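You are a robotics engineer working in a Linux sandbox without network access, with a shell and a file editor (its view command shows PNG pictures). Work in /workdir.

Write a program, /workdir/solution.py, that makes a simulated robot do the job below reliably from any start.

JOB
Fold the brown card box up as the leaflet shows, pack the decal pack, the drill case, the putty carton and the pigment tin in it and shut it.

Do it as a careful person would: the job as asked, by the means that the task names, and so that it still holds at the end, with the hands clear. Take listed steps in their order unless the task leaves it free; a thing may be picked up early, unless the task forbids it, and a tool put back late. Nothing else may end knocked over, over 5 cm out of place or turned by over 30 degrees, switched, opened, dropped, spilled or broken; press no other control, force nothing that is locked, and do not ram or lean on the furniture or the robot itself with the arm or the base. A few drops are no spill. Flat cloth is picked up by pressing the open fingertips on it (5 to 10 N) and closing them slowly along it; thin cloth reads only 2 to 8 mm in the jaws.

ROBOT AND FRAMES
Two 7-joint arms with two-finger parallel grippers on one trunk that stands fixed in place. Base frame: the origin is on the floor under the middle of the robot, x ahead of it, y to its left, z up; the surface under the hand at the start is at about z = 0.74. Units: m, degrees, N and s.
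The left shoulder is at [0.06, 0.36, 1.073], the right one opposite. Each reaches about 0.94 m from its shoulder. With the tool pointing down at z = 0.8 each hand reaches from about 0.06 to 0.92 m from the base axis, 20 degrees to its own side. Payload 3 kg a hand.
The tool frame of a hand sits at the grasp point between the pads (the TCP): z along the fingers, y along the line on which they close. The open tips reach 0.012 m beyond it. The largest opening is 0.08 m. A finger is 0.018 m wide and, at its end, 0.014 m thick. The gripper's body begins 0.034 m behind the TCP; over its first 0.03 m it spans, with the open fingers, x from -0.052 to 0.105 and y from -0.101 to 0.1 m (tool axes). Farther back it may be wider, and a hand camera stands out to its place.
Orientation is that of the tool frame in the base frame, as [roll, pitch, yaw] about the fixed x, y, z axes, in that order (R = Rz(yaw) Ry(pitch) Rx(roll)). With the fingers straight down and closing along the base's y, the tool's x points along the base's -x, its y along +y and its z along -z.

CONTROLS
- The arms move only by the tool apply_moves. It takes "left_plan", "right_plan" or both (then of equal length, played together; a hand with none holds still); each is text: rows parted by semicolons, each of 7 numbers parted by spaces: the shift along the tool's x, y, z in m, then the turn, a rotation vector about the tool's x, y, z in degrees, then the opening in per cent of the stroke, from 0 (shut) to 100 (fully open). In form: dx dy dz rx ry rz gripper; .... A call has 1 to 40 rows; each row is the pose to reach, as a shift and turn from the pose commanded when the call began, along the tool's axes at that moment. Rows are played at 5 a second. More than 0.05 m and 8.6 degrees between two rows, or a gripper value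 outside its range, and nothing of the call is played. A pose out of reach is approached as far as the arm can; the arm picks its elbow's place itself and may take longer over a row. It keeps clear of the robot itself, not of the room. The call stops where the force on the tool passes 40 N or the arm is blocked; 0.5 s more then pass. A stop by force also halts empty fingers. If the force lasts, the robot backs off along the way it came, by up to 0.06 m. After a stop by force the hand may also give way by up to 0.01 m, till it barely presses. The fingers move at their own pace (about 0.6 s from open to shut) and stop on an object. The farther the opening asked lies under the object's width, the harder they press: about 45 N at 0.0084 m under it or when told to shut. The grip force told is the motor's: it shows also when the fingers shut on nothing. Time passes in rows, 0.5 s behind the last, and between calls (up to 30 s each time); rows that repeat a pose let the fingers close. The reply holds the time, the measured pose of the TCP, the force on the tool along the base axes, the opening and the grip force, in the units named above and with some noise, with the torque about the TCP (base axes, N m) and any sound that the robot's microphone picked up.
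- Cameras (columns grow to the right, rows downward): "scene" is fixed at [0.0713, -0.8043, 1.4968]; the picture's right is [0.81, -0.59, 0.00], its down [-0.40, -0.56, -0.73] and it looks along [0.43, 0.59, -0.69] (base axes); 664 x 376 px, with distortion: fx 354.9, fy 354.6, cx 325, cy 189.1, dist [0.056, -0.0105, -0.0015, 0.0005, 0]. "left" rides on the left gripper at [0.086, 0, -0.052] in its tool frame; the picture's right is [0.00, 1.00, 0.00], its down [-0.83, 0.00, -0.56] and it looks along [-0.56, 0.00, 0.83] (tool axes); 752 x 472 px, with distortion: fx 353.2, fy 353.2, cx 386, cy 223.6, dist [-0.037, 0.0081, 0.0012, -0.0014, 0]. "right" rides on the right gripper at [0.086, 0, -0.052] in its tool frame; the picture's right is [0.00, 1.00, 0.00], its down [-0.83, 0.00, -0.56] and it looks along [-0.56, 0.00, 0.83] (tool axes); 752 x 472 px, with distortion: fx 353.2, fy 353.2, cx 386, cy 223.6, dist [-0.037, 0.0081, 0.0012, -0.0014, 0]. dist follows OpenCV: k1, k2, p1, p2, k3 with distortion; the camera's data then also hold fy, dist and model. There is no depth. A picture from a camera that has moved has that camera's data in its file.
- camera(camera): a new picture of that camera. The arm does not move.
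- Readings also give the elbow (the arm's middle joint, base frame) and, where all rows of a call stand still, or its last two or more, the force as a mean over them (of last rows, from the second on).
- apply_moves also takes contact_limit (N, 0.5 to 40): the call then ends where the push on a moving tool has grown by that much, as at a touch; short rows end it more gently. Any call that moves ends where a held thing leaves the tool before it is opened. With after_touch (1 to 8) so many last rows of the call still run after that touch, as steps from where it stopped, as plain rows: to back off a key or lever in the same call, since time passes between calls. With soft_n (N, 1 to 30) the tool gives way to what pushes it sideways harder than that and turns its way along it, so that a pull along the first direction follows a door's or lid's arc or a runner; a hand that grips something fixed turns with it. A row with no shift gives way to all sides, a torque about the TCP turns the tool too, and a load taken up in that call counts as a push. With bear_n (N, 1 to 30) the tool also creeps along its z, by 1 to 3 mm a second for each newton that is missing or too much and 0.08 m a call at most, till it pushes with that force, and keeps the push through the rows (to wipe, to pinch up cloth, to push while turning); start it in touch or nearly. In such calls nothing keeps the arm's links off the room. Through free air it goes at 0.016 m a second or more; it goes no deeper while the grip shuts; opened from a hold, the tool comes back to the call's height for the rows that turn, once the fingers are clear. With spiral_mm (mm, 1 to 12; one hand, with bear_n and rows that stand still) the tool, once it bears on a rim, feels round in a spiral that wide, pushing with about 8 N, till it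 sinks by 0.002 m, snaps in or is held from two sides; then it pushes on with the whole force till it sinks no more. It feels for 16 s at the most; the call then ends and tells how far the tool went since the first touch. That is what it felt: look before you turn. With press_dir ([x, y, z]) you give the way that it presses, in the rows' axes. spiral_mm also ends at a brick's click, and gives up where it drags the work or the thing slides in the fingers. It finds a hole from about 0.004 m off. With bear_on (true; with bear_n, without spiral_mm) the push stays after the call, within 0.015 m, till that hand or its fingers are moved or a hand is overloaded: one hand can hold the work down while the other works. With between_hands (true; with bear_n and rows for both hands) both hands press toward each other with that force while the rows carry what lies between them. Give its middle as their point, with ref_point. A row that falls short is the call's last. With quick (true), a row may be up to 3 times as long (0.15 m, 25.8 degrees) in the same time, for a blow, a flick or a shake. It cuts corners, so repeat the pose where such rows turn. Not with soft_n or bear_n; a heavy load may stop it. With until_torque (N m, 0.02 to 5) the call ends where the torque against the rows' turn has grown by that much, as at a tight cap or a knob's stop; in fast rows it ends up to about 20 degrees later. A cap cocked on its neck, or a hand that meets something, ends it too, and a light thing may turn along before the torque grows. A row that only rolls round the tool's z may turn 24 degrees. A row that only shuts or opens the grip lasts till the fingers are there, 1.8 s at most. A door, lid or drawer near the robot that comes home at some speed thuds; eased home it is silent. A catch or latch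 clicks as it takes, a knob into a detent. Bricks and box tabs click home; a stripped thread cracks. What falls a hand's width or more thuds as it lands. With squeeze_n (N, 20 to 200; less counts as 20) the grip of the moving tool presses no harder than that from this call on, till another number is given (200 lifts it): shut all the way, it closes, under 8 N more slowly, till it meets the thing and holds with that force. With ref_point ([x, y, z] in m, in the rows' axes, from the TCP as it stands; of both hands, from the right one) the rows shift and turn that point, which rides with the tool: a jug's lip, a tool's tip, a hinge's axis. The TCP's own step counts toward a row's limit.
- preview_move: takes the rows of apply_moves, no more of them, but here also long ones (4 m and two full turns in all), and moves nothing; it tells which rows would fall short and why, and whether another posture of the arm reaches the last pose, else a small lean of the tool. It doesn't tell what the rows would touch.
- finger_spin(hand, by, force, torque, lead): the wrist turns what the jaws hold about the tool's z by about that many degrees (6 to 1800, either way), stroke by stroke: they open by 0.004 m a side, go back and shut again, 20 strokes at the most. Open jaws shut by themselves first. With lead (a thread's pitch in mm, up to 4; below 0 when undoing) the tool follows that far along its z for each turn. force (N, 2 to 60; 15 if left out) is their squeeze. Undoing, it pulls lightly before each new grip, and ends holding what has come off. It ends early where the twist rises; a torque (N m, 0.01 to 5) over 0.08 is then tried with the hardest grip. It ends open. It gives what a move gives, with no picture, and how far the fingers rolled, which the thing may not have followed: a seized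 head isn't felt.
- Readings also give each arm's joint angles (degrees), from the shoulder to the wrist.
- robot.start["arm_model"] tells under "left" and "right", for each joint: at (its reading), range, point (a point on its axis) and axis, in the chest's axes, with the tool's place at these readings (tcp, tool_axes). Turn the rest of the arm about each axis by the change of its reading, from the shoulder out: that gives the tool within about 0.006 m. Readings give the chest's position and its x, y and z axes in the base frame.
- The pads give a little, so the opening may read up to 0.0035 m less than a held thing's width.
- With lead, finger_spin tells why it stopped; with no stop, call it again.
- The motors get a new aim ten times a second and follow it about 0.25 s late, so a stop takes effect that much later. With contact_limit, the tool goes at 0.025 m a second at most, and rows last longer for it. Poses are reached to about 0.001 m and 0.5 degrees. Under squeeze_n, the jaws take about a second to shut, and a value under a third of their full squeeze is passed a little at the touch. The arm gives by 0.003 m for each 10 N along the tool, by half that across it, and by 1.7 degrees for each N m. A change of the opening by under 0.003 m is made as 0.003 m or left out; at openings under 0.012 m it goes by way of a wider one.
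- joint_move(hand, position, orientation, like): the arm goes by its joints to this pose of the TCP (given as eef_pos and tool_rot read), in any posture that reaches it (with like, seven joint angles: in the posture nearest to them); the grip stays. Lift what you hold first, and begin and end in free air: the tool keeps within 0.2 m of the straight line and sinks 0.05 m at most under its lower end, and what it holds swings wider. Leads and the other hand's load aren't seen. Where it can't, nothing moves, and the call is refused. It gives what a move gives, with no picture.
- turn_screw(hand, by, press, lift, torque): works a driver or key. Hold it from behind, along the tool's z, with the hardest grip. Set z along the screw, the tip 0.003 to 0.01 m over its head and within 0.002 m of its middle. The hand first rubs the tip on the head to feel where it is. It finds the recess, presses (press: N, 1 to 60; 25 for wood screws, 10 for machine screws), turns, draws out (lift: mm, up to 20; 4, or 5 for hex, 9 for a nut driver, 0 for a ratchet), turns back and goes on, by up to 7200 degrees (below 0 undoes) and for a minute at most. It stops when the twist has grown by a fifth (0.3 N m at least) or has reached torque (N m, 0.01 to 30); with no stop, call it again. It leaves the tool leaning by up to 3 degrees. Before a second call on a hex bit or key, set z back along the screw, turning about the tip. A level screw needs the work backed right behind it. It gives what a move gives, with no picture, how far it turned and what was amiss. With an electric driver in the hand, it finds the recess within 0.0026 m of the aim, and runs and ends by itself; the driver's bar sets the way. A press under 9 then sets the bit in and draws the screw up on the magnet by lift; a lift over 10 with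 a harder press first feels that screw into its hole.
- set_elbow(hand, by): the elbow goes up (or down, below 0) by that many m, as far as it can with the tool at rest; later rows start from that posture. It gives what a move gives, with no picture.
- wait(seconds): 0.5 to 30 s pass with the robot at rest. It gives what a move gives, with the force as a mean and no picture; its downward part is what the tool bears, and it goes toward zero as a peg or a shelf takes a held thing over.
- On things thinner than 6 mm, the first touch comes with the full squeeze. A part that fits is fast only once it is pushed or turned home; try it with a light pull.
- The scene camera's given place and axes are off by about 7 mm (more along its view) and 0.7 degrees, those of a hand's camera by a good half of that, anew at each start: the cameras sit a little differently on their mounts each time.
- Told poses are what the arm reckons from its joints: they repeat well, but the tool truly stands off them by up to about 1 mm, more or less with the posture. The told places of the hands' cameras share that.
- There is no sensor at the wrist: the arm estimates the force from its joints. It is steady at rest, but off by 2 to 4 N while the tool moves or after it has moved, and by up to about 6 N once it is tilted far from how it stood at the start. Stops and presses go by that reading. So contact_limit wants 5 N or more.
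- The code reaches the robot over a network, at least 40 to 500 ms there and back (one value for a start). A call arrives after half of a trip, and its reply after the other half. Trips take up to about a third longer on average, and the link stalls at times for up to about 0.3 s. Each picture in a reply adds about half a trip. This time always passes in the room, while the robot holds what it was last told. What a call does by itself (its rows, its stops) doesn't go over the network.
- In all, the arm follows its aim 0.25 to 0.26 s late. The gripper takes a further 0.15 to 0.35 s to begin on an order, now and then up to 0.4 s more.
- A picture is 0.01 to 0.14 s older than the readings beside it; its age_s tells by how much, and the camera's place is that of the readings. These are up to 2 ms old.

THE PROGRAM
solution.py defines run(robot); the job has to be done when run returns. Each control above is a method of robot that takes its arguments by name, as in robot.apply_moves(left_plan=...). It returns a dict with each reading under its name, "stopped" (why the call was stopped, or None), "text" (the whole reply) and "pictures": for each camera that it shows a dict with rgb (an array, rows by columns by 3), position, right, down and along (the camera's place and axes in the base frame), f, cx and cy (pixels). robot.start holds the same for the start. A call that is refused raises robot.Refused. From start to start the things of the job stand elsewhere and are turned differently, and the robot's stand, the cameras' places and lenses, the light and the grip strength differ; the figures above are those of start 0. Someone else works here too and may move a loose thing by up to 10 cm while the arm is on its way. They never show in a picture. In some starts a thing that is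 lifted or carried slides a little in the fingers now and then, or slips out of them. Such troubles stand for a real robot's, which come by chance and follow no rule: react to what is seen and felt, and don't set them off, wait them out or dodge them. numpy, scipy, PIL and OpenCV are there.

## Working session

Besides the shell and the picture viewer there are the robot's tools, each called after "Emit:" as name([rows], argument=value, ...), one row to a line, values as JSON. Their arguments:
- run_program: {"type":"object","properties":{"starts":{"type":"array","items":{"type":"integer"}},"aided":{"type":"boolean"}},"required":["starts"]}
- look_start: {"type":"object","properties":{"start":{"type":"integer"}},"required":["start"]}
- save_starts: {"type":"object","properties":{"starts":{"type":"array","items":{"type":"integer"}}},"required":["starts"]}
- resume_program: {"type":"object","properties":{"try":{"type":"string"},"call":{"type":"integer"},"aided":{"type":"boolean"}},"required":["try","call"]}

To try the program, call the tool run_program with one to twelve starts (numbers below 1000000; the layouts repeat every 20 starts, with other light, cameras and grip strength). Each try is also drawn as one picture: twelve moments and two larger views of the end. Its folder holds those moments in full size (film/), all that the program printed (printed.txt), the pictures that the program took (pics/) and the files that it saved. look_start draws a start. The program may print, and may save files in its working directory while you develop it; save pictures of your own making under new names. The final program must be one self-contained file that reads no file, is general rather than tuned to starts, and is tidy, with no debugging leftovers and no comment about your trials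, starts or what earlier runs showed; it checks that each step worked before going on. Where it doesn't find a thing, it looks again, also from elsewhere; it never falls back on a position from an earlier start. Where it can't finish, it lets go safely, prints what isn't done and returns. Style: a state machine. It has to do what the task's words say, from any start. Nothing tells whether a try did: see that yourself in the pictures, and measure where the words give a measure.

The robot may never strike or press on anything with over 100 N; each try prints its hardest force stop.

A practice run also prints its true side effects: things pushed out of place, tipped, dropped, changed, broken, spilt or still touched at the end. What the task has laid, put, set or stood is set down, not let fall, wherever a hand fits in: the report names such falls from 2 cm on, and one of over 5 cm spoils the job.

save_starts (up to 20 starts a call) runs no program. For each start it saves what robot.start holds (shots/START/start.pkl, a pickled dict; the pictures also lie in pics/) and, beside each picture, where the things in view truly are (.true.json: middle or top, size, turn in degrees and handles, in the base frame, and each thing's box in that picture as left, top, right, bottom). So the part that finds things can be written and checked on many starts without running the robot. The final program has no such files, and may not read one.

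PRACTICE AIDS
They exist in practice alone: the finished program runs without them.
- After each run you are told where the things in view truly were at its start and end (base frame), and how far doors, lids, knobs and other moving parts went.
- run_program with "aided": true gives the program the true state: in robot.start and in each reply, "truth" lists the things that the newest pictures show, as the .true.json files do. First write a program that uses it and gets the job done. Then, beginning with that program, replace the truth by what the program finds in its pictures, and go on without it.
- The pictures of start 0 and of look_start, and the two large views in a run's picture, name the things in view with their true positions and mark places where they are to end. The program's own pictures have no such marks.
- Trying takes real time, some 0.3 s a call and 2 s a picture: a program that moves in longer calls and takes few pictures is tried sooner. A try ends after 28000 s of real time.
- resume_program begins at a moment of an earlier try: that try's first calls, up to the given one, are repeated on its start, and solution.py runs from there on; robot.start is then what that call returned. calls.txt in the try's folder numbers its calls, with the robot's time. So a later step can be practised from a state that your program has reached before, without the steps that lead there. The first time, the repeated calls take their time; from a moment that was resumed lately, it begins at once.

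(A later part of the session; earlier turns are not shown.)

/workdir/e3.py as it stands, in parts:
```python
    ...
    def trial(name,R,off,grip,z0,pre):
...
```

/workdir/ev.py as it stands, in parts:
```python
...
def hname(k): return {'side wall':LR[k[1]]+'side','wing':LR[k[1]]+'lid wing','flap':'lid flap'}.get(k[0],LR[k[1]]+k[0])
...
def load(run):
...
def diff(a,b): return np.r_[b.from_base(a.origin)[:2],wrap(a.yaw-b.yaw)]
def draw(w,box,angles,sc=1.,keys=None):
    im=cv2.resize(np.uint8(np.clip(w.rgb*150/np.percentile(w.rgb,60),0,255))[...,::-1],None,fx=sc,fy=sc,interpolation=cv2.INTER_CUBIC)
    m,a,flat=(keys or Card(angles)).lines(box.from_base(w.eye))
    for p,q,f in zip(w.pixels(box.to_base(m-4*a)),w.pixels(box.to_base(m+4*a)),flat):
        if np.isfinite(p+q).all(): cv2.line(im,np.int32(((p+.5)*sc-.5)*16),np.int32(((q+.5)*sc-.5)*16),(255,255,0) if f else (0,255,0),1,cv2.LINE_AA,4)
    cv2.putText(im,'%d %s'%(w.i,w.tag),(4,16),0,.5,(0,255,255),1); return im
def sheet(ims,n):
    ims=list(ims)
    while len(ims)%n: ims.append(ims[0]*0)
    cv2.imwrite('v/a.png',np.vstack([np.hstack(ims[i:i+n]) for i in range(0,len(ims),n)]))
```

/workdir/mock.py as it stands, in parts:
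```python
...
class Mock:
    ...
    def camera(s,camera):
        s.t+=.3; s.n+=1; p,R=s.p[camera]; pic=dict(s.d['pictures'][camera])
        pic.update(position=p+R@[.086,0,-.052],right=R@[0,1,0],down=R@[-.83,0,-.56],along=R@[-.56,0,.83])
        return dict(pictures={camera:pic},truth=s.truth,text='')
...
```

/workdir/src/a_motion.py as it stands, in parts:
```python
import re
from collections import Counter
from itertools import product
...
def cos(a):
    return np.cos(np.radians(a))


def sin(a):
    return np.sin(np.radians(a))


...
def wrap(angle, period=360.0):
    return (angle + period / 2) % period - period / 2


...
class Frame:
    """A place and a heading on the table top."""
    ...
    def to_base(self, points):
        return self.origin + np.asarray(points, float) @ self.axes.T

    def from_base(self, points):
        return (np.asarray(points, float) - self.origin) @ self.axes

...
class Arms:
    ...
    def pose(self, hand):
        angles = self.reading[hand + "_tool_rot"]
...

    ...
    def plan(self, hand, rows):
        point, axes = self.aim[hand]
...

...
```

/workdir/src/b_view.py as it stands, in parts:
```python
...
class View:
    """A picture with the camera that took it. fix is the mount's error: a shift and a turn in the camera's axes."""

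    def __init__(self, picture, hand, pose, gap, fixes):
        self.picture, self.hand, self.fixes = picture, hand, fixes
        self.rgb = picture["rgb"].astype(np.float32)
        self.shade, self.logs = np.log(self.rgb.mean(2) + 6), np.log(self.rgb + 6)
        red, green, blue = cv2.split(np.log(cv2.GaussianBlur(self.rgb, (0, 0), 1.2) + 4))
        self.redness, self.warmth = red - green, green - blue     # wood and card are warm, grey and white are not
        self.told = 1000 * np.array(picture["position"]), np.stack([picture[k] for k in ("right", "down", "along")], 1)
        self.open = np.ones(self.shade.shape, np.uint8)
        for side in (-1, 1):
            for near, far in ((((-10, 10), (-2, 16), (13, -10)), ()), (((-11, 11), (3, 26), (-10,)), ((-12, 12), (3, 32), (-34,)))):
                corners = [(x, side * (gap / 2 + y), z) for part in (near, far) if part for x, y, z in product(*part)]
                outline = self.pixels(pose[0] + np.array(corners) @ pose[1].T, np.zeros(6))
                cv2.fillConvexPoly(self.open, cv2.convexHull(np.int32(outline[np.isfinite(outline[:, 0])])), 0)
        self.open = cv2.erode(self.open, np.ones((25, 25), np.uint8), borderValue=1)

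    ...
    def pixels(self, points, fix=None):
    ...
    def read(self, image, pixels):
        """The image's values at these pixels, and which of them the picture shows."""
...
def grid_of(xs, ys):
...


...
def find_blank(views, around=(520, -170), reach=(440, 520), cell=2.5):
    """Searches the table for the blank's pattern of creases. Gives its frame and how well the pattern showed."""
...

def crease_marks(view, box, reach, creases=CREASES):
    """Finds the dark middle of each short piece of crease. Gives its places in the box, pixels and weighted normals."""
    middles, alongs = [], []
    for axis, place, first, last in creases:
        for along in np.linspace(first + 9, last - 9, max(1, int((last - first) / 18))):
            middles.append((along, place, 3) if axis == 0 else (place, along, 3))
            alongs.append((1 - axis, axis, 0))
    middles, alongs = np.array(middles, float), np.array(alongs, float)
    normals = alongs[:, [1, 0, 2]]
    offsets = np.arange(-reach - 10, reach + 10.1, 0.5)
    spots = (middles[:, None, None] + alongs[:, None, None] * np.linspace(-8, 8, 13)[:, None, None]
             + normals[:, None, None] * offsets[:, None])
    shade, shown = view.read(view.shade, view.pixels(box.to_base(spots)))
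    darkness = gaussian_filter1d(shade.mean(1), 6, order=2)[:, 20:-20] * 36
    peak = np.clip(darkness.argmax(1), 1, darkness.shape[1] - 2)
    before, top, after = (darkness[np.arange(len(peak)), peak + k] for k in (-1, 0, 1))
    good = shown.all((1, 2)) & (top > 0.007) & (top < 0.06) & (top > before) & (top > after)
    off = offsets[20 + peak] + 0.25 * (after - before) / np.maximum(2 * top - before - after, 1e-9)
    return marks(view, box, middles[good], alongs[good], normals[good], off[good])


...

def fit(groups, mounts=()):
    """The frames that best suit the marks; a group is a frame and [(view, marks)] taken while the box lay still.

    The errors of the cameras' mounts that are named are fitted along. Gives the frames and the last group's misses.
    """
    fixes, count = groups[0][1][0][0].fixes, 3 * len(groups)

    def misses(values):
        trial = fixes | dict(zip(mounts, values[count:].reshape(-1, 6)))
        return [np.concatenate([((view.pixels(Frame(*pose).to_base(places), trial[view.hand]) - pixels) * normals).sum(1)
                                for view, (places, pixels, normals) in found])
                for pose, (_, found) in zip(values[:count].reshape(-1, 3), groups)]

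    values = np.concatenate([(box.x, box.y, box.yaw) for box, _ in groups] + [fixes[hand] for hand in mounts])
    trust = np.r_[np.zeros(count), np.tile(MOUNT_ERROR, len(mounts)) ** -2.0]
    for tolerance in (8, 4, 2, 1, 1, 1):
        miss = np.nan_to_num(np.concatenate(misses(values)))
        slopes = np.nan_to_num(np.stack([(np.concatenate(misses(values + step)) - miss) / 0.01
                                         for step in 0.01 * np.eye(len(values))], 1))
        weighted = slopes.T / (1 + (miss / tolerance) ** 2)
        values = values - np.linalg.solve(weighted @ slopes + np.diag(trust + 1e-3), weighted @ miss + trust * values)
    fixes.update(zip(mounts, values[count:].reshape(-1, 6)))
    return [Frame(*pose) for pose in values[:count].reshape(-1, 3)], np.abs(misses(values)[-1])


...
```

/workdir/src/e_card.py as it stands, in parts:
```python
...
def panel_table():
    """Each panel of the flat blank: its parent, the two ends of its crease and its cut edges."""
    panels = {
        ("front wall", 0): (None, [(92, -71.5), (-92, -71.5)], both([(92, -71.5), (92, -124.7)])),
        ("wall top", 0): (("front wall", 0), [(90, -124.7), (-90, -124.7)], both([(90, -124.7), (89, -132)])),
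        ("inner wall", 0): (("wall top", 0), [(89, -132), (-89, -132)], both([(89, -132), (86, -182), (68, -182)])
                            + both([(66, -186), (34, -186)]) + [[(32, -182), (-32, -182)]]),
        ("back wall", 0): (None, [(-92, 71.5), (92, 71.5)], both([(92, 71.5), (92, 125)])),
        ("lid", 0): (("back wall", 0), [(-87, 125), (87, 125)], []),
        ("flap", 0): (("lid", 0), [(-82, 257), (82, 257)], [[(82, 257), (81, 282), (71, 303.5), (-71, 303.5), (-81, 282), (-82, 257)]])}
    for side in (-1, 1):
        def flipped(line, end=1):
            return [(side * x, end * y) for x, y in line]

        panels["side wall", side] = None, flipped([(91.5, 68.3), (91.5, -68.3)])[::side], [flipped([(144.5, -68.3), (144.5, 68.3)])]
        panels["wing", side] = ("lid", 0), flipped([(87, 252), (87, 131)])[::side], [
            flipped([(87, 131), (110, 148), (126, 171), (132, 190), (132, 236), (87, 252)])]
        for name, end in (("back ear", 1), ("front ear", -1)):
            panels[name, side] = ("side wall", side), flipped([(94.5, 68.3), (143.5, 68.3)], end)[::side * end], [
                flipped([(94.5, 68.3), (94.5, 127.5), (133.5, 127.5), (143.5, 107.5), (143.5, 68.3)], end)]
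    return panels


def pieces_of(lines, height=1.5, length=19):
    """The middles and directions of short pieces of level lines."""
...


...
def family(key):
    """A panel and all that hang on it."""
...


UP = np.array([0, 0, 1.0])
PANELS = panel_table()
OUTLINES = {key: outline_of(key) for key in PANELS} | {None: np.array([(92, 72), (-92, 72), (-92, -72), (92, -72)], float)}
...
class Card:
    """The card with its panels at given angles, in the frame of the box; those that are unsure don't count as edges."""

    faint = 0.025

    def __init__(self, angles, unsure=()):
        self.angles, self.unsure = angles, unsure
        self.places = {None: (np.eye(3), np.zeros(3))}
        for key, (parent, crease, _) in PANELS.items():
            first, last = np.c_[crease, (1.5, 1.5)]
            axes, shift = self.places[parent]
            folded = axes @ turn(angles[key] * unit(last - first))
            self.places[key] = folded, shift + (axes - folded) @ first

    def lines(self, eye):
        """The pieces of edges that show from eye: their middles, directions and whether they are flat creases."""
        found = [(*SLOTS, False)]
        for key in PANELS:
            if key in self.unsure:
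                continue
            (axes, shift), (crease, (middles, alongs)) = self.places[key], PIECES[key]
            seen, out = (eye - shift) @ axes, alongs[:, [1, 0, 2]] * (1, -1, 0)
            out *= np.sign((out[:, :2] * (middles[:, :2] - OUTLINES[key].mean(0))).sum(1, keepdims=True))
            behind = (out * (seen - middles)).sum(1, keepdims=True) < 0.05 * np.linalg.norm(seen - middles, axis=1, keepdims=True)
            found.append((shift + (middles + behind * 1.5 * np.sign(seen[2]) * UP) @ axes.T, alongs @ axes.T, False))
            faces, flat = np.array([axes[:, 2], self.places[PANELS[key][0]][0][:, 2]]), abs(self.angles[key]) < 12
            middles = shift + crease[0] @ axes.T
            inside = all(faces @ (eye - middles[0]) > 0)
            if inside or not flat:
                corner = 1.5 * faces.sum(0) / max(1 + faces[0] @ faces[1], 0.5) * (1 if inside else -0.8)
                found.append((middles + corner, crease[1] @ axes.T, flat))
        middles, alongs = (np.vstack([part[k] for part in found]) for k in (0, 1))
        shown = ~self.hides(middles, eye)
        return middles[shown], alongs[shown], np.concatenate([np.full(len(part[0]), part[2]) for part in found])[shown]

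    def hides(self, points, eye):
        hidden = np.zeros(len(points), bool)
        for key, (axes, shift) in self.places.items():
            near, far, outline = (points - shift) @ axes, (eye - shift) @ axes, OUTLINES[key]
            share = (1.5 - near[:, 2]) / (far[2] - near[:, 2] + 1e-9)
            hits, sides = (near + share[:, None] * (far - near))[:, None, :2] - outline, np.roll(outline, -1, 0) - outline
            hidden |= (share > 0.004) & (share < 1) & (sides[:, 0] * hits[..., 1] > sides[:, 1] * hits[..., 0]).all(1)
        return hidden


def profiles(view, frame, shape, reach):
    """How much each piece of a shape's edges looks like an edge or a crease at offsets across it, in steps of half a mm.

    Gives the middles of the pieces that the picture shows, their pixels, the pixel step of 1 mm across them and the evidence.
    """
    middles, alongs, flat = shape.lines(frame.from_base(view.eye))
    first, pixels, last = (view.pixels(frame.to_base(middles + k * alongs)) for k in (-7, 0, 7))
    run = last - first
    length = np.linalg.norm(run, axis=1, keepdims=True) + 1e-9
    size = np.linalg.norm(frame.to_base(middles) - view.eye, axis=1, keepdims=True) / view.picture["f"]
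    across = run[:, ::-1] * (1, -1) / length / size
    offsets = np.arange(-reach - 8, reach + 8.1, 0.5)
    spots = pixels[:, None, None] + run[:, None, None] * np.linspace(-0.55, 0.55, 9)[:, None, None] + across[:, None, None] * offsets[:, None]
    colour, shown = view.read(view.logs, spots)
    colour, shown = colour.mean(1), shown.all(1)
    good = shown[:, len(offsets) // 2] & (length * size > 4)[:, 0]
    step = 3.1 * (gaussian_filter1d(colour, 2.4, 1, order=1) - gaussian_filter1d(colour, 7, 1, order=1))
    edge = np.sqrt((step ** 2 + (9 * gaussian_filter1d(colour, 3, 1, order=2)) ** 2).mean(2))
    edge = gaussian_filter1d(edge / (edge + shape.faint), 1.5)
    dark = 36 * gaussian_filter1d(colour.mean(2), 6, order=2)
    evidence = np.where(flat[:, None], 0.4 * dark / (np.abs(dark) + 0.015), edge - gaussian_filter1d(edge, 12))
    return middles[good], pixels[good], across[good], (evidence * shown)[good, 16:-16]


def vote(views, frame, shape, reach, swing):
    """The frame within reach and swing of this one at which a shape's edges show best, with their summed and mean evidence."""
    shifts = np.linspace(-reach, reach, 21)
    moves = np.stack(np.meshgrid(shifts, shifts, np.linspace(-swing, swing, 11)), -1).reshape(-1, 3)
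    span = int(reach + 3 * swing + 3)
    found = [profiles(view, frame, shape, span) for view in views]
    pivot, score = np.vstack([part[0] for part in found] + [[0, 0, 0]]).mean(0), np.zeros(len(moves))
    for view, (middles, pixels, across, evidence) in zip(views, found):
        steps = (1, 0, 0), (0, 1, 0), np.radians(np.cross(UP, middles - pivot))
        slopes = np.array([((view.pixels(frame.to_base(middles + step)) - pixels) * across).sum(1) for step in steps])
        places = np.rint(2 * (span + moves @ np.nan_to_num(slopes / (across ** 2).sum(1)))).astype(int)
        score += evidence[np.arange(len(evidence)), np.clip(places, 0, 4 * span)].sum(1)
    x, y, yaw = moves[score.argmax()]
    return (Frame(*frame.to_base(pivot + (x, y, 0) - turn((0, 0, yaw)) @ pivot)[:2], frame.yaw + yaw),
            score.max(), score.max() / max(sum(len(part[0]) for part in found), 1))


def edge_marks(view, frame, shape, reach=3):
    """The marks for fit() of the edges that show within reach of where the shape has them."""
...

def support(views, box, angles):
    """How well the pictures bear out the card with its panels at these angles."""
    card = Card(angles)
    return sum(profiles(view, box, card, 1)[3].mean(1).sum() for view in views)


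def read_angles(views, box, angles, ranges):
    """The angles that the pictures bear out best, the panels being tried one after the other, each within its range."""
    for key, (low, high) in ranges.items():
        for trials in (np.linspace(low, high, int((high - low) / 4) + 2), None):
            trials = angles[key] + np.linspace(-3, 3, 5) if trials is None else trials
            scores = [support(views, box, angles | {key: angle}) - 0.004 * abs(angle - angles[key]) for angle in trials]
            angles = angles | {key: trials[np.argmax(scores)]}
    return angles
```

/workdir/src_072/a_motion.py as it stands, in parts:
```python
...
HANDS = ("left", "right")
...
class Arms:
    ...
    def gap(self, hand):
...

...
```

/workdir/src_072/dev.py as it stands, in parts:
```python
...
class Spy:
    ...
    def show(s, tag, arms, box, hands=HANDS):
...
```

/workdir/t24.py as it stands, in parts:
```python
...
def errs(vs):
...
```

```bash
cd /workdir; python - <<'E'
s=open('src/b_view.py').read()
a=s.index('def crease_marks'); b=s.index('def fit(')
s=s[:a]+s[b:]
s=s.replace('''def __init__(self, picture, hand, pose, gap, fixes):''','''def __init__(self, picture, hand, pose, gap, fixes, carrying=False):''')
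a=s.index('        for side in (-1, 1):\n            for near, far'); b=s.index('        self.open = cv2.erode')
s=s[:a]+'''        tip, knuckle = ((-10, 10), (-2, 16), (13, -10)), [*product((-11, 11), (3, 26), (-10,)), *product((-12, 12), (3, 32), (-34,))]
        parts = [[(x, side * (gap / 2 + y), z) for x, y, z in part] for side in (-1, 1) for part in (list(product(*tip)), knuckle)]
        for part in parts + [list(product((-45, 45), (-gap / 2, gap / 2), (2, 22)))] * carrying:
            outline = self.pixels(pose[0] + np.array(part) @ pose[1].T, np.zeros(6))
            cv2.fillConvexPoly(self.open, cv2.convexHull(np.int32(outline[np.isfinite(outline[:, 0])])), 0)
'''+s[b:]
open('src/b_view.py','w').write(s)
s=open('src/e_card.py').read()
s=s.replace("    faint = 0.025\n","    faint, radius = 0.025, 170      # the contrast of a weak edge; how far the edges lie from their middle\n")
s=s.replace("span = int(reach + 3 * swing + 3)","span = int(reach + shape.radius * np.radians(swing) + 3)")
open('src/e_card.py','w').write(s)
E
cat > src/e_item.py <<'E'


# The things to pack: length, width and height; where each goes in the box and how it is turned there;
# how far along from its middle it is gripped; and how much a pixel's redness and warmth look like its colour.
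Item = namedtuple("Item", "size slot grip colour")
ITEMS = {"decal pack": Item((66, 40, 16), (-40, -11, 0), 0, lambda red, warm: np.minimum(-red, warm - 0.05)),
         "drill case": Item((58, 36, 17), (42, -13, 0), 0, lambda red, warm: np.minimum(-warm - 0.08, 0.08 - red)),
         "pigment tin": Item((39, 39, 18), (39, 36, 90), 0, lambda red, warm: np.minimum(red - 0.3, red - warm - 0.15)),
         "putty carton": Item((82, 26, 18), (-26, 42, 0), 12, lambda red, warm: np.minimum(red - 0.43, warm - 0.6))}
BOARD, FLOOR = 8, 3     # the heights of the board that the things lie on and of the box's floor


class Solid:
    """The shape of a thing to pack that lies on a support of a given height."""

    faint, radius = 0.1, 45

    def __init__(self, name, support):
        self.name, self.support = name, support
        self.length, self.width, self.height = ITEMS[name].size
        self.round = self.length == self.width
        corners = [(cos(a), sin(a)) for a in range(0, 361, 30)] if self.round else [(1, 1), (-1, 1), (-1, -1), (1, -1), (1, 1)]
        self.middles, self.alongs = pieces_of([np.array(corners) * (self.length / 2, self.width / 2)], support, 13)

    def lines(self, eye):
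        facing = (np.cross(self.alongs, UP) * (eye - self.middles)).sum(1) > 0
        middles = np.vstack([self.middles + self.height * UP, self.middles[facing]])
        return middles, np.vstack([self.alongs, self.alongs[facing]]), np.zeros(len(middles), bool)

    def clearance(self, points):
        """How far points of its frame lie beside it."""
        if self.round:
            return np.linalg.norm(points[..., :2], axis=-1) - self.width / 2
        return (np.abs(points[..., :2]) - (self.length / 2, self.width / 2)).max(-1)


def colour_spots(view, name):
    """The frames of the patches in a picture that have a thing's colour and about its size."""
    (length, width, height), colour = ITEMS[name].size, ITEMS[name].colour
    grid = grid_of(np.arange(150, 950, 2.5), np.arange(-650, 620, 2.5))
    match, shown = view.plan(colour(view.redness, view.warmth), grid, BOARD + height - 3)
    mask = cv2.morphologyEx(np.uint8(shown & (match > 0)), cv2.MORPH_CLOSE, np.ones((7, 7)))
    frames = []
    for outline in cv2.findContours(mask, cv2.RETR_EXTERNAL, cv2.CHAIN_APPROX_SIMPLE)[0]:
        (x, y), sides, angle = cv2.minAreaRect(np.float32(grid[outline[:, 0, 1], outline[:, 0, 0]]))
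        if 0.25 < sides[0] * sides[1] / (length * width) < 3 and max(sides) < length + 45:
            frames.append(Frame(x, y, angle + 90 * (sides[0] < sides[1])))
    return frames


def fit_solid(view, frame, solid):
    """The frame near this one at which a thing's edges show best, and their mean evidence."""
    for reach, swing in ((12, 20), (5, 8), (2, 2.5)):
        frame, total, _ = vote([view], frame, solid, reach, 0 if solid.round else swing)
    return frame, total / len(solid.lines(frame.from_base(view.eye))[0])
E
sed -i 's/^from collections import Counter/from collections import Counter, namedtuple/' src/a_motion.py
cat > t25.py <<'E'
from ev import *
R={}
for run in sys.argv[1:]:
    vs=load(run)
    for w in vs:
        kind=w.tag.split()[1] if len(w.tag.split())>1 else 'start'
        if kind not in('survey','pick','put'): continue
        kind+=' high' if w.told[0][2]>1100 else ''
        for n in ITEMS:
            if n not in w.seen: continue
            t=w.T[n]; tr=Frame(1000*t['centre'][0],1000*t['centre'][1],t['yaw']); sup=round(1000*t['foot_top_z'][0]-740)
            if sup>12: continue
            px=w.pixels(tr.to_base([(x,y,20) for x in(-30,30) for y in(-18,18)])[None])
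            if not w.read(w.shade,px)[1].all(): continue
            if kind=='pick' and n not in w.tag or kind=='put' and sup>5: continue
            so=Solid(n,sup); c=[fit_solid(w,f,so) for f in colour_spots(w,n)]
            d=[np.linalg.norm(f.origin-tr.origin) for f,s in c]
            ok=[(s,f) for (f,s),k in zip(c,d) if k<12]; bad=[s for (f,s),k in zip(c,d) if k>=12]
            f,s=fit_solid(w,Frame(tr.x+5,tr.y-4,tr.yaw+7),so); e=diff(f,tr); e[2]=0 if so.round else wrap(e[2],180)
            others=[fit_solid(w,Frame(tr.x+dx,tr.y+dy,tr.yaw+7),so)[1] for dx,dy in((45,10),(-20,-50),(-50,30))]
            R.setdefault((kind,w.hand,n),[]).append([len(ok)>0,*np.abs(e),s*10,max(bad+[0])*10,max(others)*10])
for k,v in sorted(R.items()):
    v=np.array(v,float); print(*k,'found %d/%d'%(v[:,0].sum(),len(v)),'err',np.median(v[:,1:4],0),v[:,1:4].max(0),'score %.1f..%.1f'%(v[:,4].min(),np.median(v[:,4])),'false',v[:,5:].max(0))
E
python t25.py 072_start20 072_start23 072_start29 072_start31 072_start38 072_start39 070_start21 070_start33 071_start2{0,1,3} 071_start3{3,8}
```

```text
pick left decal pack found 7/12 err [1.3 0.6 0.4] [ 6.6 15.3  5.5] score 0.6..0.9 false [0.6 1.2]
pick left drill case found 4/4 err [0.6 1.2 0.3] [5.5 2.4 0.9] score 0.9..1.1 false [0.  1.2]
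pick left pigment tin found 4/4 err [0.7 1.2 0. ] [1.1 1.5 0. ] score 1.3..1.4 false [0.  0.4]
pick left putty carton found 5/6 err [0.6 0.9 0.1] [2.3 1.9 0.5] score 1.8..2.0 false [1.6 1.1]
pick high left decal pack found 6/6 err [1.3 0.6 0.3] [1.9 1.1 4.9] score 0.9..1.5 false [0.  1.2]
pick high left drill case found 5/6 err [0.9 1.  0.6] [ 1.9 10.6 11.5] score 0.5..1.1 false [0.5 0.7]
pick high left pigment tin found 6/6 err [1.1 0.4 0. ] [1.9 0.7 0. ] score 0.8..1.0 false [0.4 0.4]
pick high left putty carton found 2/6 err [1.3 0.7 0.2] [2.6 1.8 0.5] score 1.4..1.4 false [0.6 1. ]
pick high right decal pack found 5/6 err [1.  0.7 0.1] [3.9 2.1 1. ] score 0.7..1.1 false [0.7 0.9]
pick high right drill case found 6/6 err [1.1 0.3 0.5] [2.6 2.4 1. ] score 0.6..0.9 false [0.  0.7]
pick high right pigment tin found 6/6 err [0.5 0.2 0. ] [2.7 2.7 0. ] score 0.6..0.8 false [0.3 0.4]
pick high right putty carton found 0/6 err [1.1 0.5 0.3] [2.6 2.  1.1] score 0.8..1.2 false [1.5 1.1]
put left decal pack found 21/28 err [0.8 1.3 0.5] [ 8.2 13.6  9.1] score 0.7..1.2 false [1.3 1.5]
put left drill case found 12/12 err [1.9 0.8 0.9] [10.4  2.   2.6] score 1.0..1.4 false [0.  1.2]
put left pigment tin found 5/5 err [0.8 1.1 0. ] [1.8 1.9 0. ] score 1.1..1.5 false [0.  0.7]
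put left putty carton found 3/3 err [0.9 1.4 0.1] [1.5 1.5 0.5] score 1.6..1.7 false [0.  0.9]
survey high left decal pack found 13/13 err [1.  0.3 0.6] [1.7 4.4 9.1] score 0.3..1.5 false [0.3 1.3]
survey high left drill case found 13/13 err [1.1 0.9 0.7] [18.2  1.6  2.5] score 0.6..1.1 false [0.3 0.8]
survey high left pigment tin found 13/13 err [0.8 0.4 0. ] [1.6 2.1 0. ] score 0.6..0.9 false [0.2 0.4]
survey high left putty carton found 3/13 err [0.6 0.8 0.4] [2.2 1.7 2.1] score 1.2..1.5 false [0.6 1. ]
survey high right decal pack found 12/13 err [1.1 0.7 0.1] [3.9 2.1 1.6] score 0.5..1.1 false [0.6 1. ]
survey high right drill case found 13/13 err [0.8 1.2 0.8] [3.1 3.3 1.5] score 0.6..0.9 false [0.  0.7]
survey high right pigment tin found 12/12 err [0.9 0.6 0. ] [3.5 3.1 0. ] score 0.7..0.8 false [0.2 0.4]
survey high right putty carton found 3/11 err [1.3 1.  0.5] [3.2 2.  0.6] score 0.8..1.2 false [0.8 0.9]
```

```bash
cd /workdir; cat > t26.py <<'E'
from ev import *
ims=[]
for run in sys.argv[1:]:
    vs=load(run); k=[w for w in vs if 'pick' in w.tag]; k=[k[1]]+[w for w in k if w.told[0][2]<1100][:1]+[w for w in k if w.told[0][2]<1100][-1:]
    for w in k:
        P=w.pixels(1000*np.array([w.T[n]['centre'] for n in ITEMS if n in w.seen and w.T[n]['centre'][1]>0])); c=np.nanmean(P,0); r=80 if w.told[0][2]>1100 else 170
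        M=np.float32([[110/r,0,110-c[0]*110/r],[0,110/r,90-c[1]*110/r]])
        ims.append(cv2.warpAffine(np.uint8(np.clip(w.rgb,0,255))[...,::-1],M,(220,180)))
sheet(ims,6)
E
python t26.py 072_start20 072_start23 072_start31 072_start39 070_start21 070_start33
```

```text
(no output)
```

View /workdir/v/a.png

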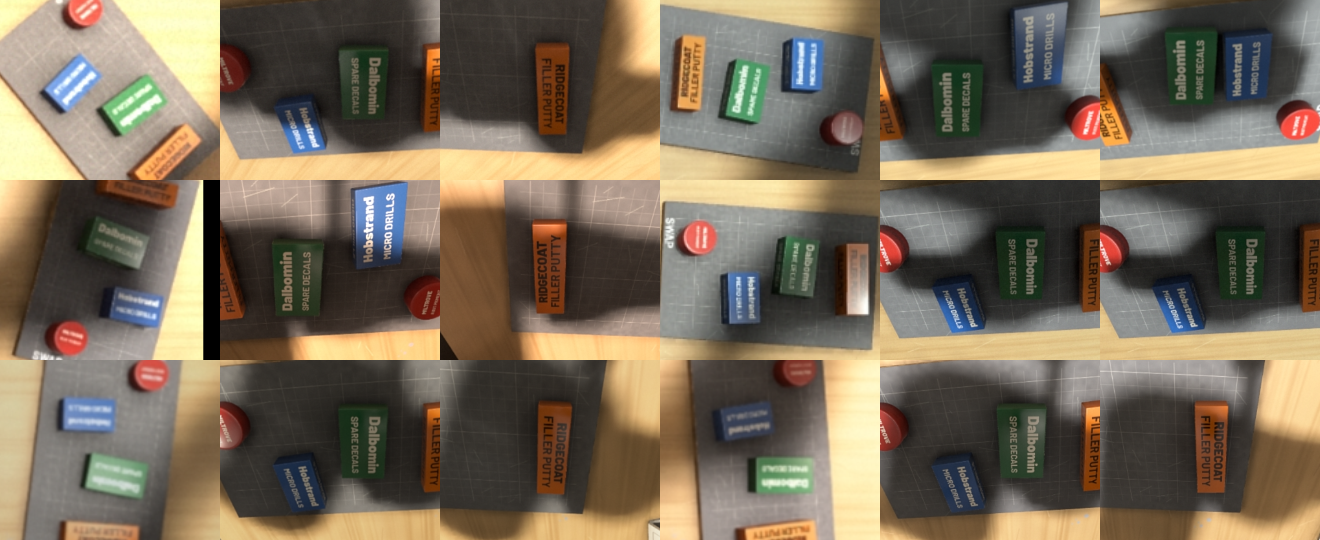

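```bash
cd /workdir; python - <<'E'
s=open('src/e_card.py').read()
a=s.index("    colour, shown = view.read(view.logs, spots)"); b=s.index("def vote(")
s=s[:a]+'''    values, shown = view.read(shape.image(view), spots)
    evidence = shape.evidence(values.mean(1), flat) * shown.all(1)
    good = shown[:, :, len(offsets) // 2].all(1) & (length * size > 4)[:, 0]
    return middles[good], pixels[good], across[good], evidence[good, 16:-16]


'''+s[b:]
s=s.replace("    faint, radius = 0.025, 170      # the contrast of a weak edge; how far the edges lie from their middle\n","    radius = 170\n")
s=s.replace('''        return hidden

''','''        return hidden

    @staticmethod
    def image(view):
        return view.logs

    @staticmethod
    def evidence(colour, flat):
        """A flat crease is a faint dark line; an edge is any sharp step or line."""
        step = 3.1 * (gaussian_filter1d(colour, 2.4, 1, order=1) - gaussian_filter1d(colour, 7, 1, order=1))
        edge = np.sqrt((step ** 2 + (9 * gaussian_filter1d(colour, 3, 1, order=2)) ** 2).mean(2))
        edge = gaussian_filter1d(edge / (edge + 0.025), 1.5)
        dark = 36 * gaussian_filter1d(colour.mean(2), 6, order=2)
        return np.where(flat[:, None], 0.4 * dark / (np.abs(dark) + 0.015), edge - gaussian_filter1d(edge, 12))

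''')
open('src/e_card.py','w').write(s)
s=open('src/e_item.py').read()
s=s.replace("    faint, radius = 0.1, 45\n","    radius = 45\n").replace("np.minimum(red - 0.43, warm - 0.6)","np.minimum(red + warm / 2 - 0.66, warm - 0.45)")
a=s.index("    def lines(self, eye)"); b=s.index("    def clearance")
s=s[:a]+'''    def lines(self, eye):
        """Its outline as seen from eye: along the foot of the sides that face it, and along the top of the others."""
        behind = (np.cross(self.alongs, UP) * (eye - self.middles)).sum(1, keepdims=True) < 0
        return self.middles + behind * self.height * UP, self.alongs, np.zeros(len(behind), bool)

    def image(self, view):
        return np.clip(ITEMS[self.name].colour(view.redness, view.warmth) / 0.25, -0.5, 0.5)

    @staticmethod
    def evidence(match, _):
        """Its colour ends at its outline."""
        return 10 * gaussian_filter1d(match, 4, order=1)

'''+s[b:]
s=s.replace("fit_solid(view, frame, solid)","fit_solid(view, frame, solid)").replace("return frame, total / len(solid.lines(frame.from_base(view.eye))[0])","return frame, total / len(solid.middles)")
open('src/e_item.py','w').write(s)
E
python t25.py 072_start20 072_start23 072_start29 072_start31 072_start38 072_start39 070_start21 070_start33 071_start2{0,1,3} 071_start3{3,8}
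```

```text
pick left decal pack found 8/12 err [0.3 0.5 0.5] [1.4 2.3 3. ] score 3.7..4.5 false [2.4 2.4]
pick left drill case found 4/4 err [0.3 1.2 0.3] [0.5 2.2 0.5] score 6.7..8.4 false [0.  2.7]
pick left pigment tin found 4/4 err [0.8 0.8 0. ] [1.1 1.2 0. ] score 8.1..9.1 false [0.  0.4]
pick left putty carton found 6/6 err [0.4 1.1 0.3] [1.9 2.3 0.6] score 6.9..8.5 false [0.  3.1]
pick high left decal pack found 6/6 err [1.1 1.4 0.5] [2.1 4.9 2. ] score 0.5..3.1 false [0.  1.2]
pick high left drill case found 6/6 err [1.1 0.9 0.5] [2.2 1.6 2. ] score 4.0..5.5 false [0.  1.1]
pick high left pigment tin found 6/6 err [0.7 0.7 0. ] [1.3 1.5 0. ] score 4.7..7.4 false [2.8 0.5]
pick high left putty carton found 2/6 err [3.1 2.2 1.1] [12.7 17.3 23.5] score 0.0..1.3 false [2.2 2.9]
pick high right decal pack found 5/6 err [1.8 1.2 0.8] [5.5 2.6 2.6] score 3.2..3.9 false [1.5 1.7]
pick high right drill case found 6/6 err [2.4 1.2 1. ] [3.4 2.2 2.1] score 5.0..5.4 false [0.  0.8]
pick high right pigment tin found 6/6 err [2.1 0.9 0. ] [2.8 1.4 0. ] score 5.3..7.5 false [1.3 0. ]
pick high right putty carton found 4/6 err [2.9 3.3 0.5] [6.4 5.9 2.5] score 1.1..2.7 false [3.5 1.7]
put left decal pack found 24/28 err [1.5 1.3 0.8] [3.4 4.3 2.4] score 1.6..8.4 false [2.  3.5]
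put left drill case found 12/12 err [1.9 1.2 0.8] [5.  2.2 1.5] score 6.6..8.7 false [0.  1.2]
put left pigment tin found 5/5 err [1.4 1.1 0. ] [3.6 2.9 0. ] score 7.7..8.3 false [0.  0.2]
put left putty carton found 3/3 err [1.1 1.9 0.9] [2.5 2.9 1.5] score 6.0..7.1 false [4.4 2.7]
survey high left decal pack found 13/13 err [0.4 1.3 0.9] [2.3 4.2 1.5] score 0.8..2.9 false [1.1 1.5]
survey high left drill case found 13/13 err [1.  1.2 0.7] [2.4 2.1 2. ] score 3.9..6.0 false [3.2 1.3]
survey high left pigment tin found 13/13 err [0.7 1.4 0. ] [2.1 2.3 0. ] score 4.5..7.4 false [2.8 0.4]
survey high left putty carton found 3/13 err [2.4 2.5 2. ] [12.7 17.3 23.5] score 0.0..0.7 false [1.6 2.7]
survey high right decal pack found 12/13 err [2.4 1.7 0.7] [5.1 3.4 1.9] score 3.0..4.1 false [1.5 1.7]
survey high right drill case found 13/13 err [2.4 1.6 0.7] [3.5 3.  1.5] score 3.8..5.2 false [0.3 1.6]
survey high right pigment tin found 12/12 err [1.9 1.  0. ] [3.5 2.3 0. ] score 5.3..7.3 false [1.9 0. ]
survey high right putty carton found 7/11 err [3.6 2.5 0.5] [6.8 5.9 3.6] score 1.0..2.7 false [3.4 2.1]
```

```bash
cd /workdir; cat > t27.py <<'E'
from ev import *
np.set_printoptions(precision=2)
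for run in sys.argv[1:]:
    vs=load(run); o=''; T={}
    for w in vs[:4]: T.update(w.T)
    for w in vs[:4]:
        t=T['putty carton']; tr=Frame(1000*t['centre'][0],1000*t['centre'][1],t['yaw'])
        px=w.pixels(tr.to_base([(x,y,26) for x in range(-36,37,6) for y in(-9,-4,0,4,9)])[None]); a,sh=w.read(np.dstack([w.redness,w.warmth]),px)
        if sh.all(): o+=' %d:%s'%(w.i,np.median(a[0],0))
    print(run,o)
E
python t27.py 072_start20 072_start23 072_start29 072_start31 072_start38 072_start39 070_start21 070_start33
```

```text
072_start20  2:[0. 0.] 3:[0.37 0.49]
072_start23  2:[0.27 0.39] 3:[0.35 0.61]
072_start29  0:[0.32 0.63] 2:[0.63 0.77] 3:[0.54 0.56]
072_start31  2:[0.74 0.91] 3:[0.53 0.45]
072_start38  0:[0.48 0.92] 1:[0.51 0.82] 2:[0.31 0.17]
072_start39  0:[0.62 0.92] 2:[0.58 0.81] 3:[0.14 0.11]
070_start21  0:[0.43 0.31] 2:[0.34 0.43] 3:[0.27 0.31]
070_start33  0:[0.54 0.45] 2:[0.33 0.28] 3:[0.39 0.62]
```

```bash
cd /workdir; sed -i 's/np.minimum(-red, warm - 0.05)/np.minimum(warm \/ 2 - red - 0.1, warm)/' src/e_item.py
cat > src/e_look.py <<'E'


def outcome(step):
    """The panels that a step moves, each with the angle that it should leave and the range in which it may lie instead."""
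    name, side = step
    wall = "side wall", side
    if name == "side crease":
        return {wall: (17, 0, 100)}
    if name == "side wall":
        return {wall: (87, 0, 120), ("back ear", side): (-14, -36, 20), ("front ear", side): (-14, -36, 20)}
    if name.endswith("ear"):
        return {step: (94, -30, 130), wall: (87, 78, 96)}
    if name in ("front wall", "inner wall"):
        front, top, inner = (48, 48, 5) if name == "front wall" else (90, 79, 100)
        return {("front wall", 0): (front, 0, 90), ("wall top", 0): (top, 0, 100), ("inner wall", 0): (inner, 0, 105)} | {
            ("side wall", each): (88, 83, 91) for each in (-1, 1)}
    if name == "lid":
        return {("back wall", 0): (88, 30, 92), step: (93, 0, 96), ("flap", 0): (87, 10, 100)}
    return {step: {"wing": (100, 0, 130), "flap": (52, 0, 100), "back wall": (41, 0, 90)}[name]} if step in PANELS else {}


class Eyes:
    """Takes the pictures and keeps what they have shown: the panels' angles and where the things to pack lie."""

    def __init__(self, robot, arms):
        self.robot, self.arms = robot, arms
        self.fixes, self.groups = {hand: np.zeros(6) for hand in HANDS}, []
        self.angles = dict.fromkeys(PANELS, 0.0)
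        self.things = {}

    def view(self, picture, hand, carrying=False):
        return View(picture, hand, self.arms.pose(hand), self.arms.gap(hand), self.fixes, carrying)

    def look(self, *hands, carrying=False):
        return [self.view(self.robot.camera(camera=hand)["pictures"][hand], hand, carrying) for hand in hands]

    def sure_part(self, loose):
        """The card without the edges of the panels that may lie at any angle."""
        return Card(self.angles | {key: limits[0] for key, limits in loose.items()},
                    [member for key, (_, low, high) in loose.items() if high - low > 20 for member in family(key)])

    def locate(self, views, box, loose):
        """The frame of the box if it shows near this one, else None. Reads the angles of the loose panels."""
        card = self.sure_part(loose)
        box = vote(views, vote(views, box, card, 22, 6)[0], card, 4, 1.5)[0]
        ranges = {key: limits[1:] for key, limits in loose.items()}
        guesses = [read_angles(views, box, start, ranges) for start in (card.angles, self.angles)[:1 + bool(loose)]]
        angles = read_angles(views, box, max(guesses, key=lambda guess: support(views, box, guess)), ranges)
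        card, found = Card(angles), []
        for view in views:
            own = box if self.groups else vote([view], box, card, 14, 2)[0]
            own, total, mean = vote([view], own, card, 4, 1.5)
            if total > 6 and mean > 0.105:
                found.append((view, edge_marks(view, own, card)))
        if not found:
            return None
        self.angles = angles
        if len(found) < 2 or len(self.groups) > 6:
            return fit([(box, found)])[0]
        frames = fit(self.groups + [(box, found)], HANDS)
        self.groups = [(frame, marks) for frame, (_, marks) in zip(frames, self.groups + [(box, found)])]
        return frames[-1]

    def search(self, views, box, loose):
        """The frame of the box if it shows anywhere around this one, else None."""
        card, shifts = self.sure_part(loose), np.arange(-120, 121, 48)
        trials = [vote(views, Frame(box.x + x, box.y + y, box.yaw + yaw), card, 25, 6)
                  for x, y, yaw in product(shifts, shifts, range(-36, 37, 12))]
        trials = [vote(views, frame, card, 6, 3) for frame, _, _ in sorted(trials, key=lambda trial: -trial[1])[:12]]
        return self.locate(views, max(trials, key=lambda trial: trial[1])[0], loose)

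    def sight(self, views, box, names):
        """Notes where these things show. Gives how clearly each did."""
        scores = {}
        for name in names:
            found = [(*fit_solid(view, frame, Solid(name, BOARD)), view) for view in views
                     for frame in colour_spots(view, name) + [thing.frame for thing in [self.things.get(name)] if thing]]
            frame, scores[name], view = max(found, key=lambda each: each[1], default=(None, 0, None))
            if scores[name] > 0.24:
                solid = Solid(name, support_under(view, frame, Solid(name, BOARD), box))
                self.things[name] = Thing(fit_solid(view, frame, solid)[0], solid)
        return scores
E
cat >> src/e_item.py <<'E'


def in_box(box, frame):
    return all(np.abs(box.from_base(frame.origin)[:2]) < (85, 65))


def support_under(view, frame, solid, box):
    """The height of what a thing lies on: the box's floor, the grey board or the bare table."""
    if in_box(box, frame):
        return FLOOR
    warmth, shown = view.read(view.warmth, view.pixels(frame.to_base(solid.middles + 16 * np.cross(solid.alongs, UP))[None]))
    return BOARD if (shown & (warmth < 0.22)).mean() > 0.3 else 0
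E
sed -i 's/^BOARD, FLOOR = 8, 3 .*/Thing = namedtuple("Thing", "frame solid")\n&/' src/e_item.py
python - <<'E'
s=open('/workdir/src/b_view.py').read()
s=s.replace(" Gives the frames and the last group's misses.","").replace("    return [Frame(*pose) for pose in values[:count].reshape(-1, 3)], np.abs(misses(values)[-1])","    return [Frame(*pose) for pose in values[:count].reshape(-1, 3)]")
open('/workdir/src/b_view.py','w').write(s)
E
cat > t28.py <<'E'
from ev import *
import ast
SH={k:''.join(w[0] for w in k[0].split())+{1:'+',-1:'-',0:''}[k[1]] for k in PANELS}
for run in sys.argv[1:]:
    vs=load(run); E=Eyes(None,None); i=2; out=[]; errs=[]; t0=time.time(); n=0
    for w in vs: w.fixes=E.fixes
    while i<len(vs):
        g=vs[i:i+2] if i+1<len(vs) and vs[i+1].p['state'] is vs[i].p['state'] else vs[i:i+1]; i+=len(g); w=g[-1]; st=w.tag.split()[1]
        if st=='pick': continue
        step=ast.literal_eval(w.tag.split(None,2)[2])[0]; loose=outcome(step) if w.p['tried'] else {}
        box=find_blank(g[1:])[0] if st=='survey' else Frame(*w.p['box'])
        f=E.locate(g,box,loose); n+=1
        if f is None: out.append('%d %s LOST'%(w.i,st)); continue
        d=diff(f,w.true); errs.append(np.abs(d))
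        bad=['%s %.0f/%.0f'%(SH[k],E.angles[k],w.angles[k]) for k in loose if abs(E.angles[k]-w.angles[k])>3.5 and hname(k) in g[0].seen+w.seen]
        if bad or np.abs(d[:2]).max()>2.2: out.append('%d %s %s %s'%(w.i,st,' '.join(bad),d if np.abs(d[:2]).max()>2.2 else ''))
    print(run,'%.1fs/look'%((time.time()-t0)/n),np.median(errs,0),' | '.join(out).replace('  ',' '))
E
(python t28.py 072_start20 072_start23 072_start29 070_start33 > v/o1.txt 2>&1 &  python t28.py 072_start31 072_start38 072_start39 070_start21 > v/o2.txt 2>&1; wait); cat v/o1.txt v/o2.txt
```

```text
072_start20 0.9s/look [0.9 0.5 0.1] 3 survey [ 1.  2.9 -0.4] | 8 find_box sw+ 12/17 | 10 fold be+ -11/-17 fe+ -11/-16 | 15 find_box sw- 12/17 | 22 fold be+ -5/94 | 31 fold wt 25/47 | 32 fold wt 86/79 iw 70/100 | 49 fold f 9/52 | 56 put [-0.5 -2.8 -1.2] | 58 put [ 0.2 -2.5 -1.5] | 59 put LOST | 61 put [-2.3 -0.5 -0.5] | 65 put LOST | 68 find_box f 73/86 
072_start23 1.2s/look [0.2 0.8 0.1] 3 survey [-3. -2.5 -0.5] | 15 find_box sw- 12/18 | 17 fold fe- -17/-13 | 28 fold wt 23/47 | 29 fold wt 88/79 iw 72/100 | 36 fold f 8/52 
072_start29 2.2s/look [1.2 0.8 0.3] 3 survey [ 5.3 -1.3 0.3] | 8 find_box sw+ 12/17 | 10 fold fe+ -14/-18 | 18 fold be- -3/94 | 29 find_box wt 12/-0 | 32 find_box fw 37/0 | 35 find_box fw 39/0 | 38 find_box fw 39/0 | 41 find_box fw 39/0 
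070_start33 1.1s/look [0.3 0.3 0.2] 7 fold be+ 22/27 | 8 fold LOST | 10 fold be+ -11/-21 fe+ -16/-24 | 14 fold be- 1/6 | 23 fold wt 25/43 | 24 fold wt 88/79 iw 72/100 | 28 fold f -2/52 | 34 put [-3. -0.5 -0.9] | 47 find_box f 69/86 
072_start31 0.9s/look [0.5 0.9 0.1] 3 survey [ 3.2 -0.5 -0.2] | 5 find_box [-1.1 -5.8 -0. ] | 8 find_box sw- -3/18 [-1.3 -5.5 0. ] | 9 hold [1. 2.8 0.5] | 10 fold [ 1.6 3.3 -0. ] | 28 fold wt 26/48 | 29 fold wt 88/79 iw 73/100 | 33 fold f 2/50 | 56 find_box LOST
072_start38 2.0s/look [2.2 1.1 0.1] 3 survey [-3.3 2.6 -0.5] | 12 find_box [-2.5 1.5 -0. ] | 14 find_box [-2.7 1. -0. ] | 15 hold [-2.5 1.2 -0. ] | 17 find_box sw- 12/18 [-2.6 0.6 0.1] | 18 hold [-2.5 0.3 0.2] | 19 fold [-2.4 1.4 0.1] | 20 fold [-2.7 1.9 -0. ] | 21 fold [-2.3 0.9 -0.1] | 31 find_box [-2.3 0.9 -0.2] | 34 find_box wt 6/1 [-3.  1.2 -0.2] | 35 hold [-2.6 1. -0.4] | 37 find_box [-2.7 1.1 -0.1] | 40 find_box wt 41/31 [-2.7 0.8 -0.1] | 43 find_box [-2.3 1.2 -0. ] | 45 find_box [-2.6 1.1 -0.1] | 51 fold iw -3/3 
072_start39 1.4s/look [0.3 0.4 0.1] 3 survey [-3.1 3.6 -0.6] | 8 find_box sw- 12/18 | 10 fold fe- -2/-12 | 19 fold be+ -11/-18 | 30 fold wt 23/48 | 31 fold wt 88/80 iw 70/99 | 35 fold [-0.7 -2.8 0.1]
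070_start21 1.0s/look [0.7 0.5 0.3] 3 survey [ 2.8 1.4 -0.5] | 8 fold be+ 12/26 | 9 fold be+ 12/32 | 10 fold LOST | 11 fold fe+ -14/-25 | 15 fold be- 12/22 | 16 fold be- 12/32 | 17 fold be- 12/33 | 18 fold be- 12/34 | 36 find_box wt 37/32 | 38 fold wt 27/48 | 42 fold wt 59/79 | 46 fold f 4/52 [-2.2 -0.3 -0.4] | 55 put [ 0.2 -3.  1.3] | 56 put [-0.3 -2.4 0.8] | 58 put [-2.2 -0.1 -0.3] | 59 put [-2.4 -0.1 -0.3] | 64 put [-3.1 -1.9 0.7] | 68 find_box l 0/95 f 80/85 
```

```bash
cd /workdir; python - <<'E'
s=open('src/e_card.py').read()
s=s.replace("def __init__(self, angles, unsure=()):\n        self.angles, self.unsure = angles, unsure","def __init__(self, angles, unsure=(), bent=()):\n        self.unsure, self.flat = unsure, {key: abs(angles[key]) < 10 and key not in bent for key in PANELS}")
s=s.replace("abs(self.angles[key]) < 12","self.flat[key]")
s=s.replace("def support(views, box, angles):","def support(views, box, angles, bent):").replace("    card = Card(angles)\n    return sum(","    card = Card(angles, bent=bent)\n    return sum(").replace("angles | {key: angle}) - 0.004","angles | {key: angle}, ranges) - 0.004")
open('src/e_card.py','w').write(s)
s=open('src/e_look.py').read().replace("support(views, box, guess)","support(views, box, guess, loose)")
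open('src/e_look.py','w').write(s)
E
cat > t29.py <<'E'
from ev import *
ims=[]
for run,i,key,rg in (('072_start20',22,('back ear',1),(-30,130)),('072_start20',49,('flap',0),(0,100)),('072_start20',31,('wall top',0),(0,100)),('072_start20',32,('inner wall',0),(0,105)),('072_start29',32,('front wall',0),(0,90)),('070_start21',67,('lid',0),(0,96))):
    w=load(run)[i]; b=vote([w],w.true,Card(w.angles),4,1.5)[0]; im=draw(w,b,w.angles,1.3)
    ax,sh=Card(w.angles).places[key]; c=w.pixels(b.to_base(sh+ax@np.r_[OUTLINES[key].mean(0),0]))*1.3
    im=cv2.getRectSubPix(im,(440,330),tuple(np.float32(c))); tr=np.linspace(*rg,60); s=np.array([support([w],b,w.angles|{key:a},[key]) for a in tr])
    cv2.polylines(im,[np.int32(np.c_[np.linspace(0,439,60),325-(s-s.min())*25])],0,(0,0,255),2); x=int((w.angles[key]-rg[0])/(rg[1]-rg[0])*439); cv2.line(im,(x,270),(x,330),(255,255,255)); ims.append(im)
sheet(ims,3)
E
python t29.py
```

```text
(no output)
```

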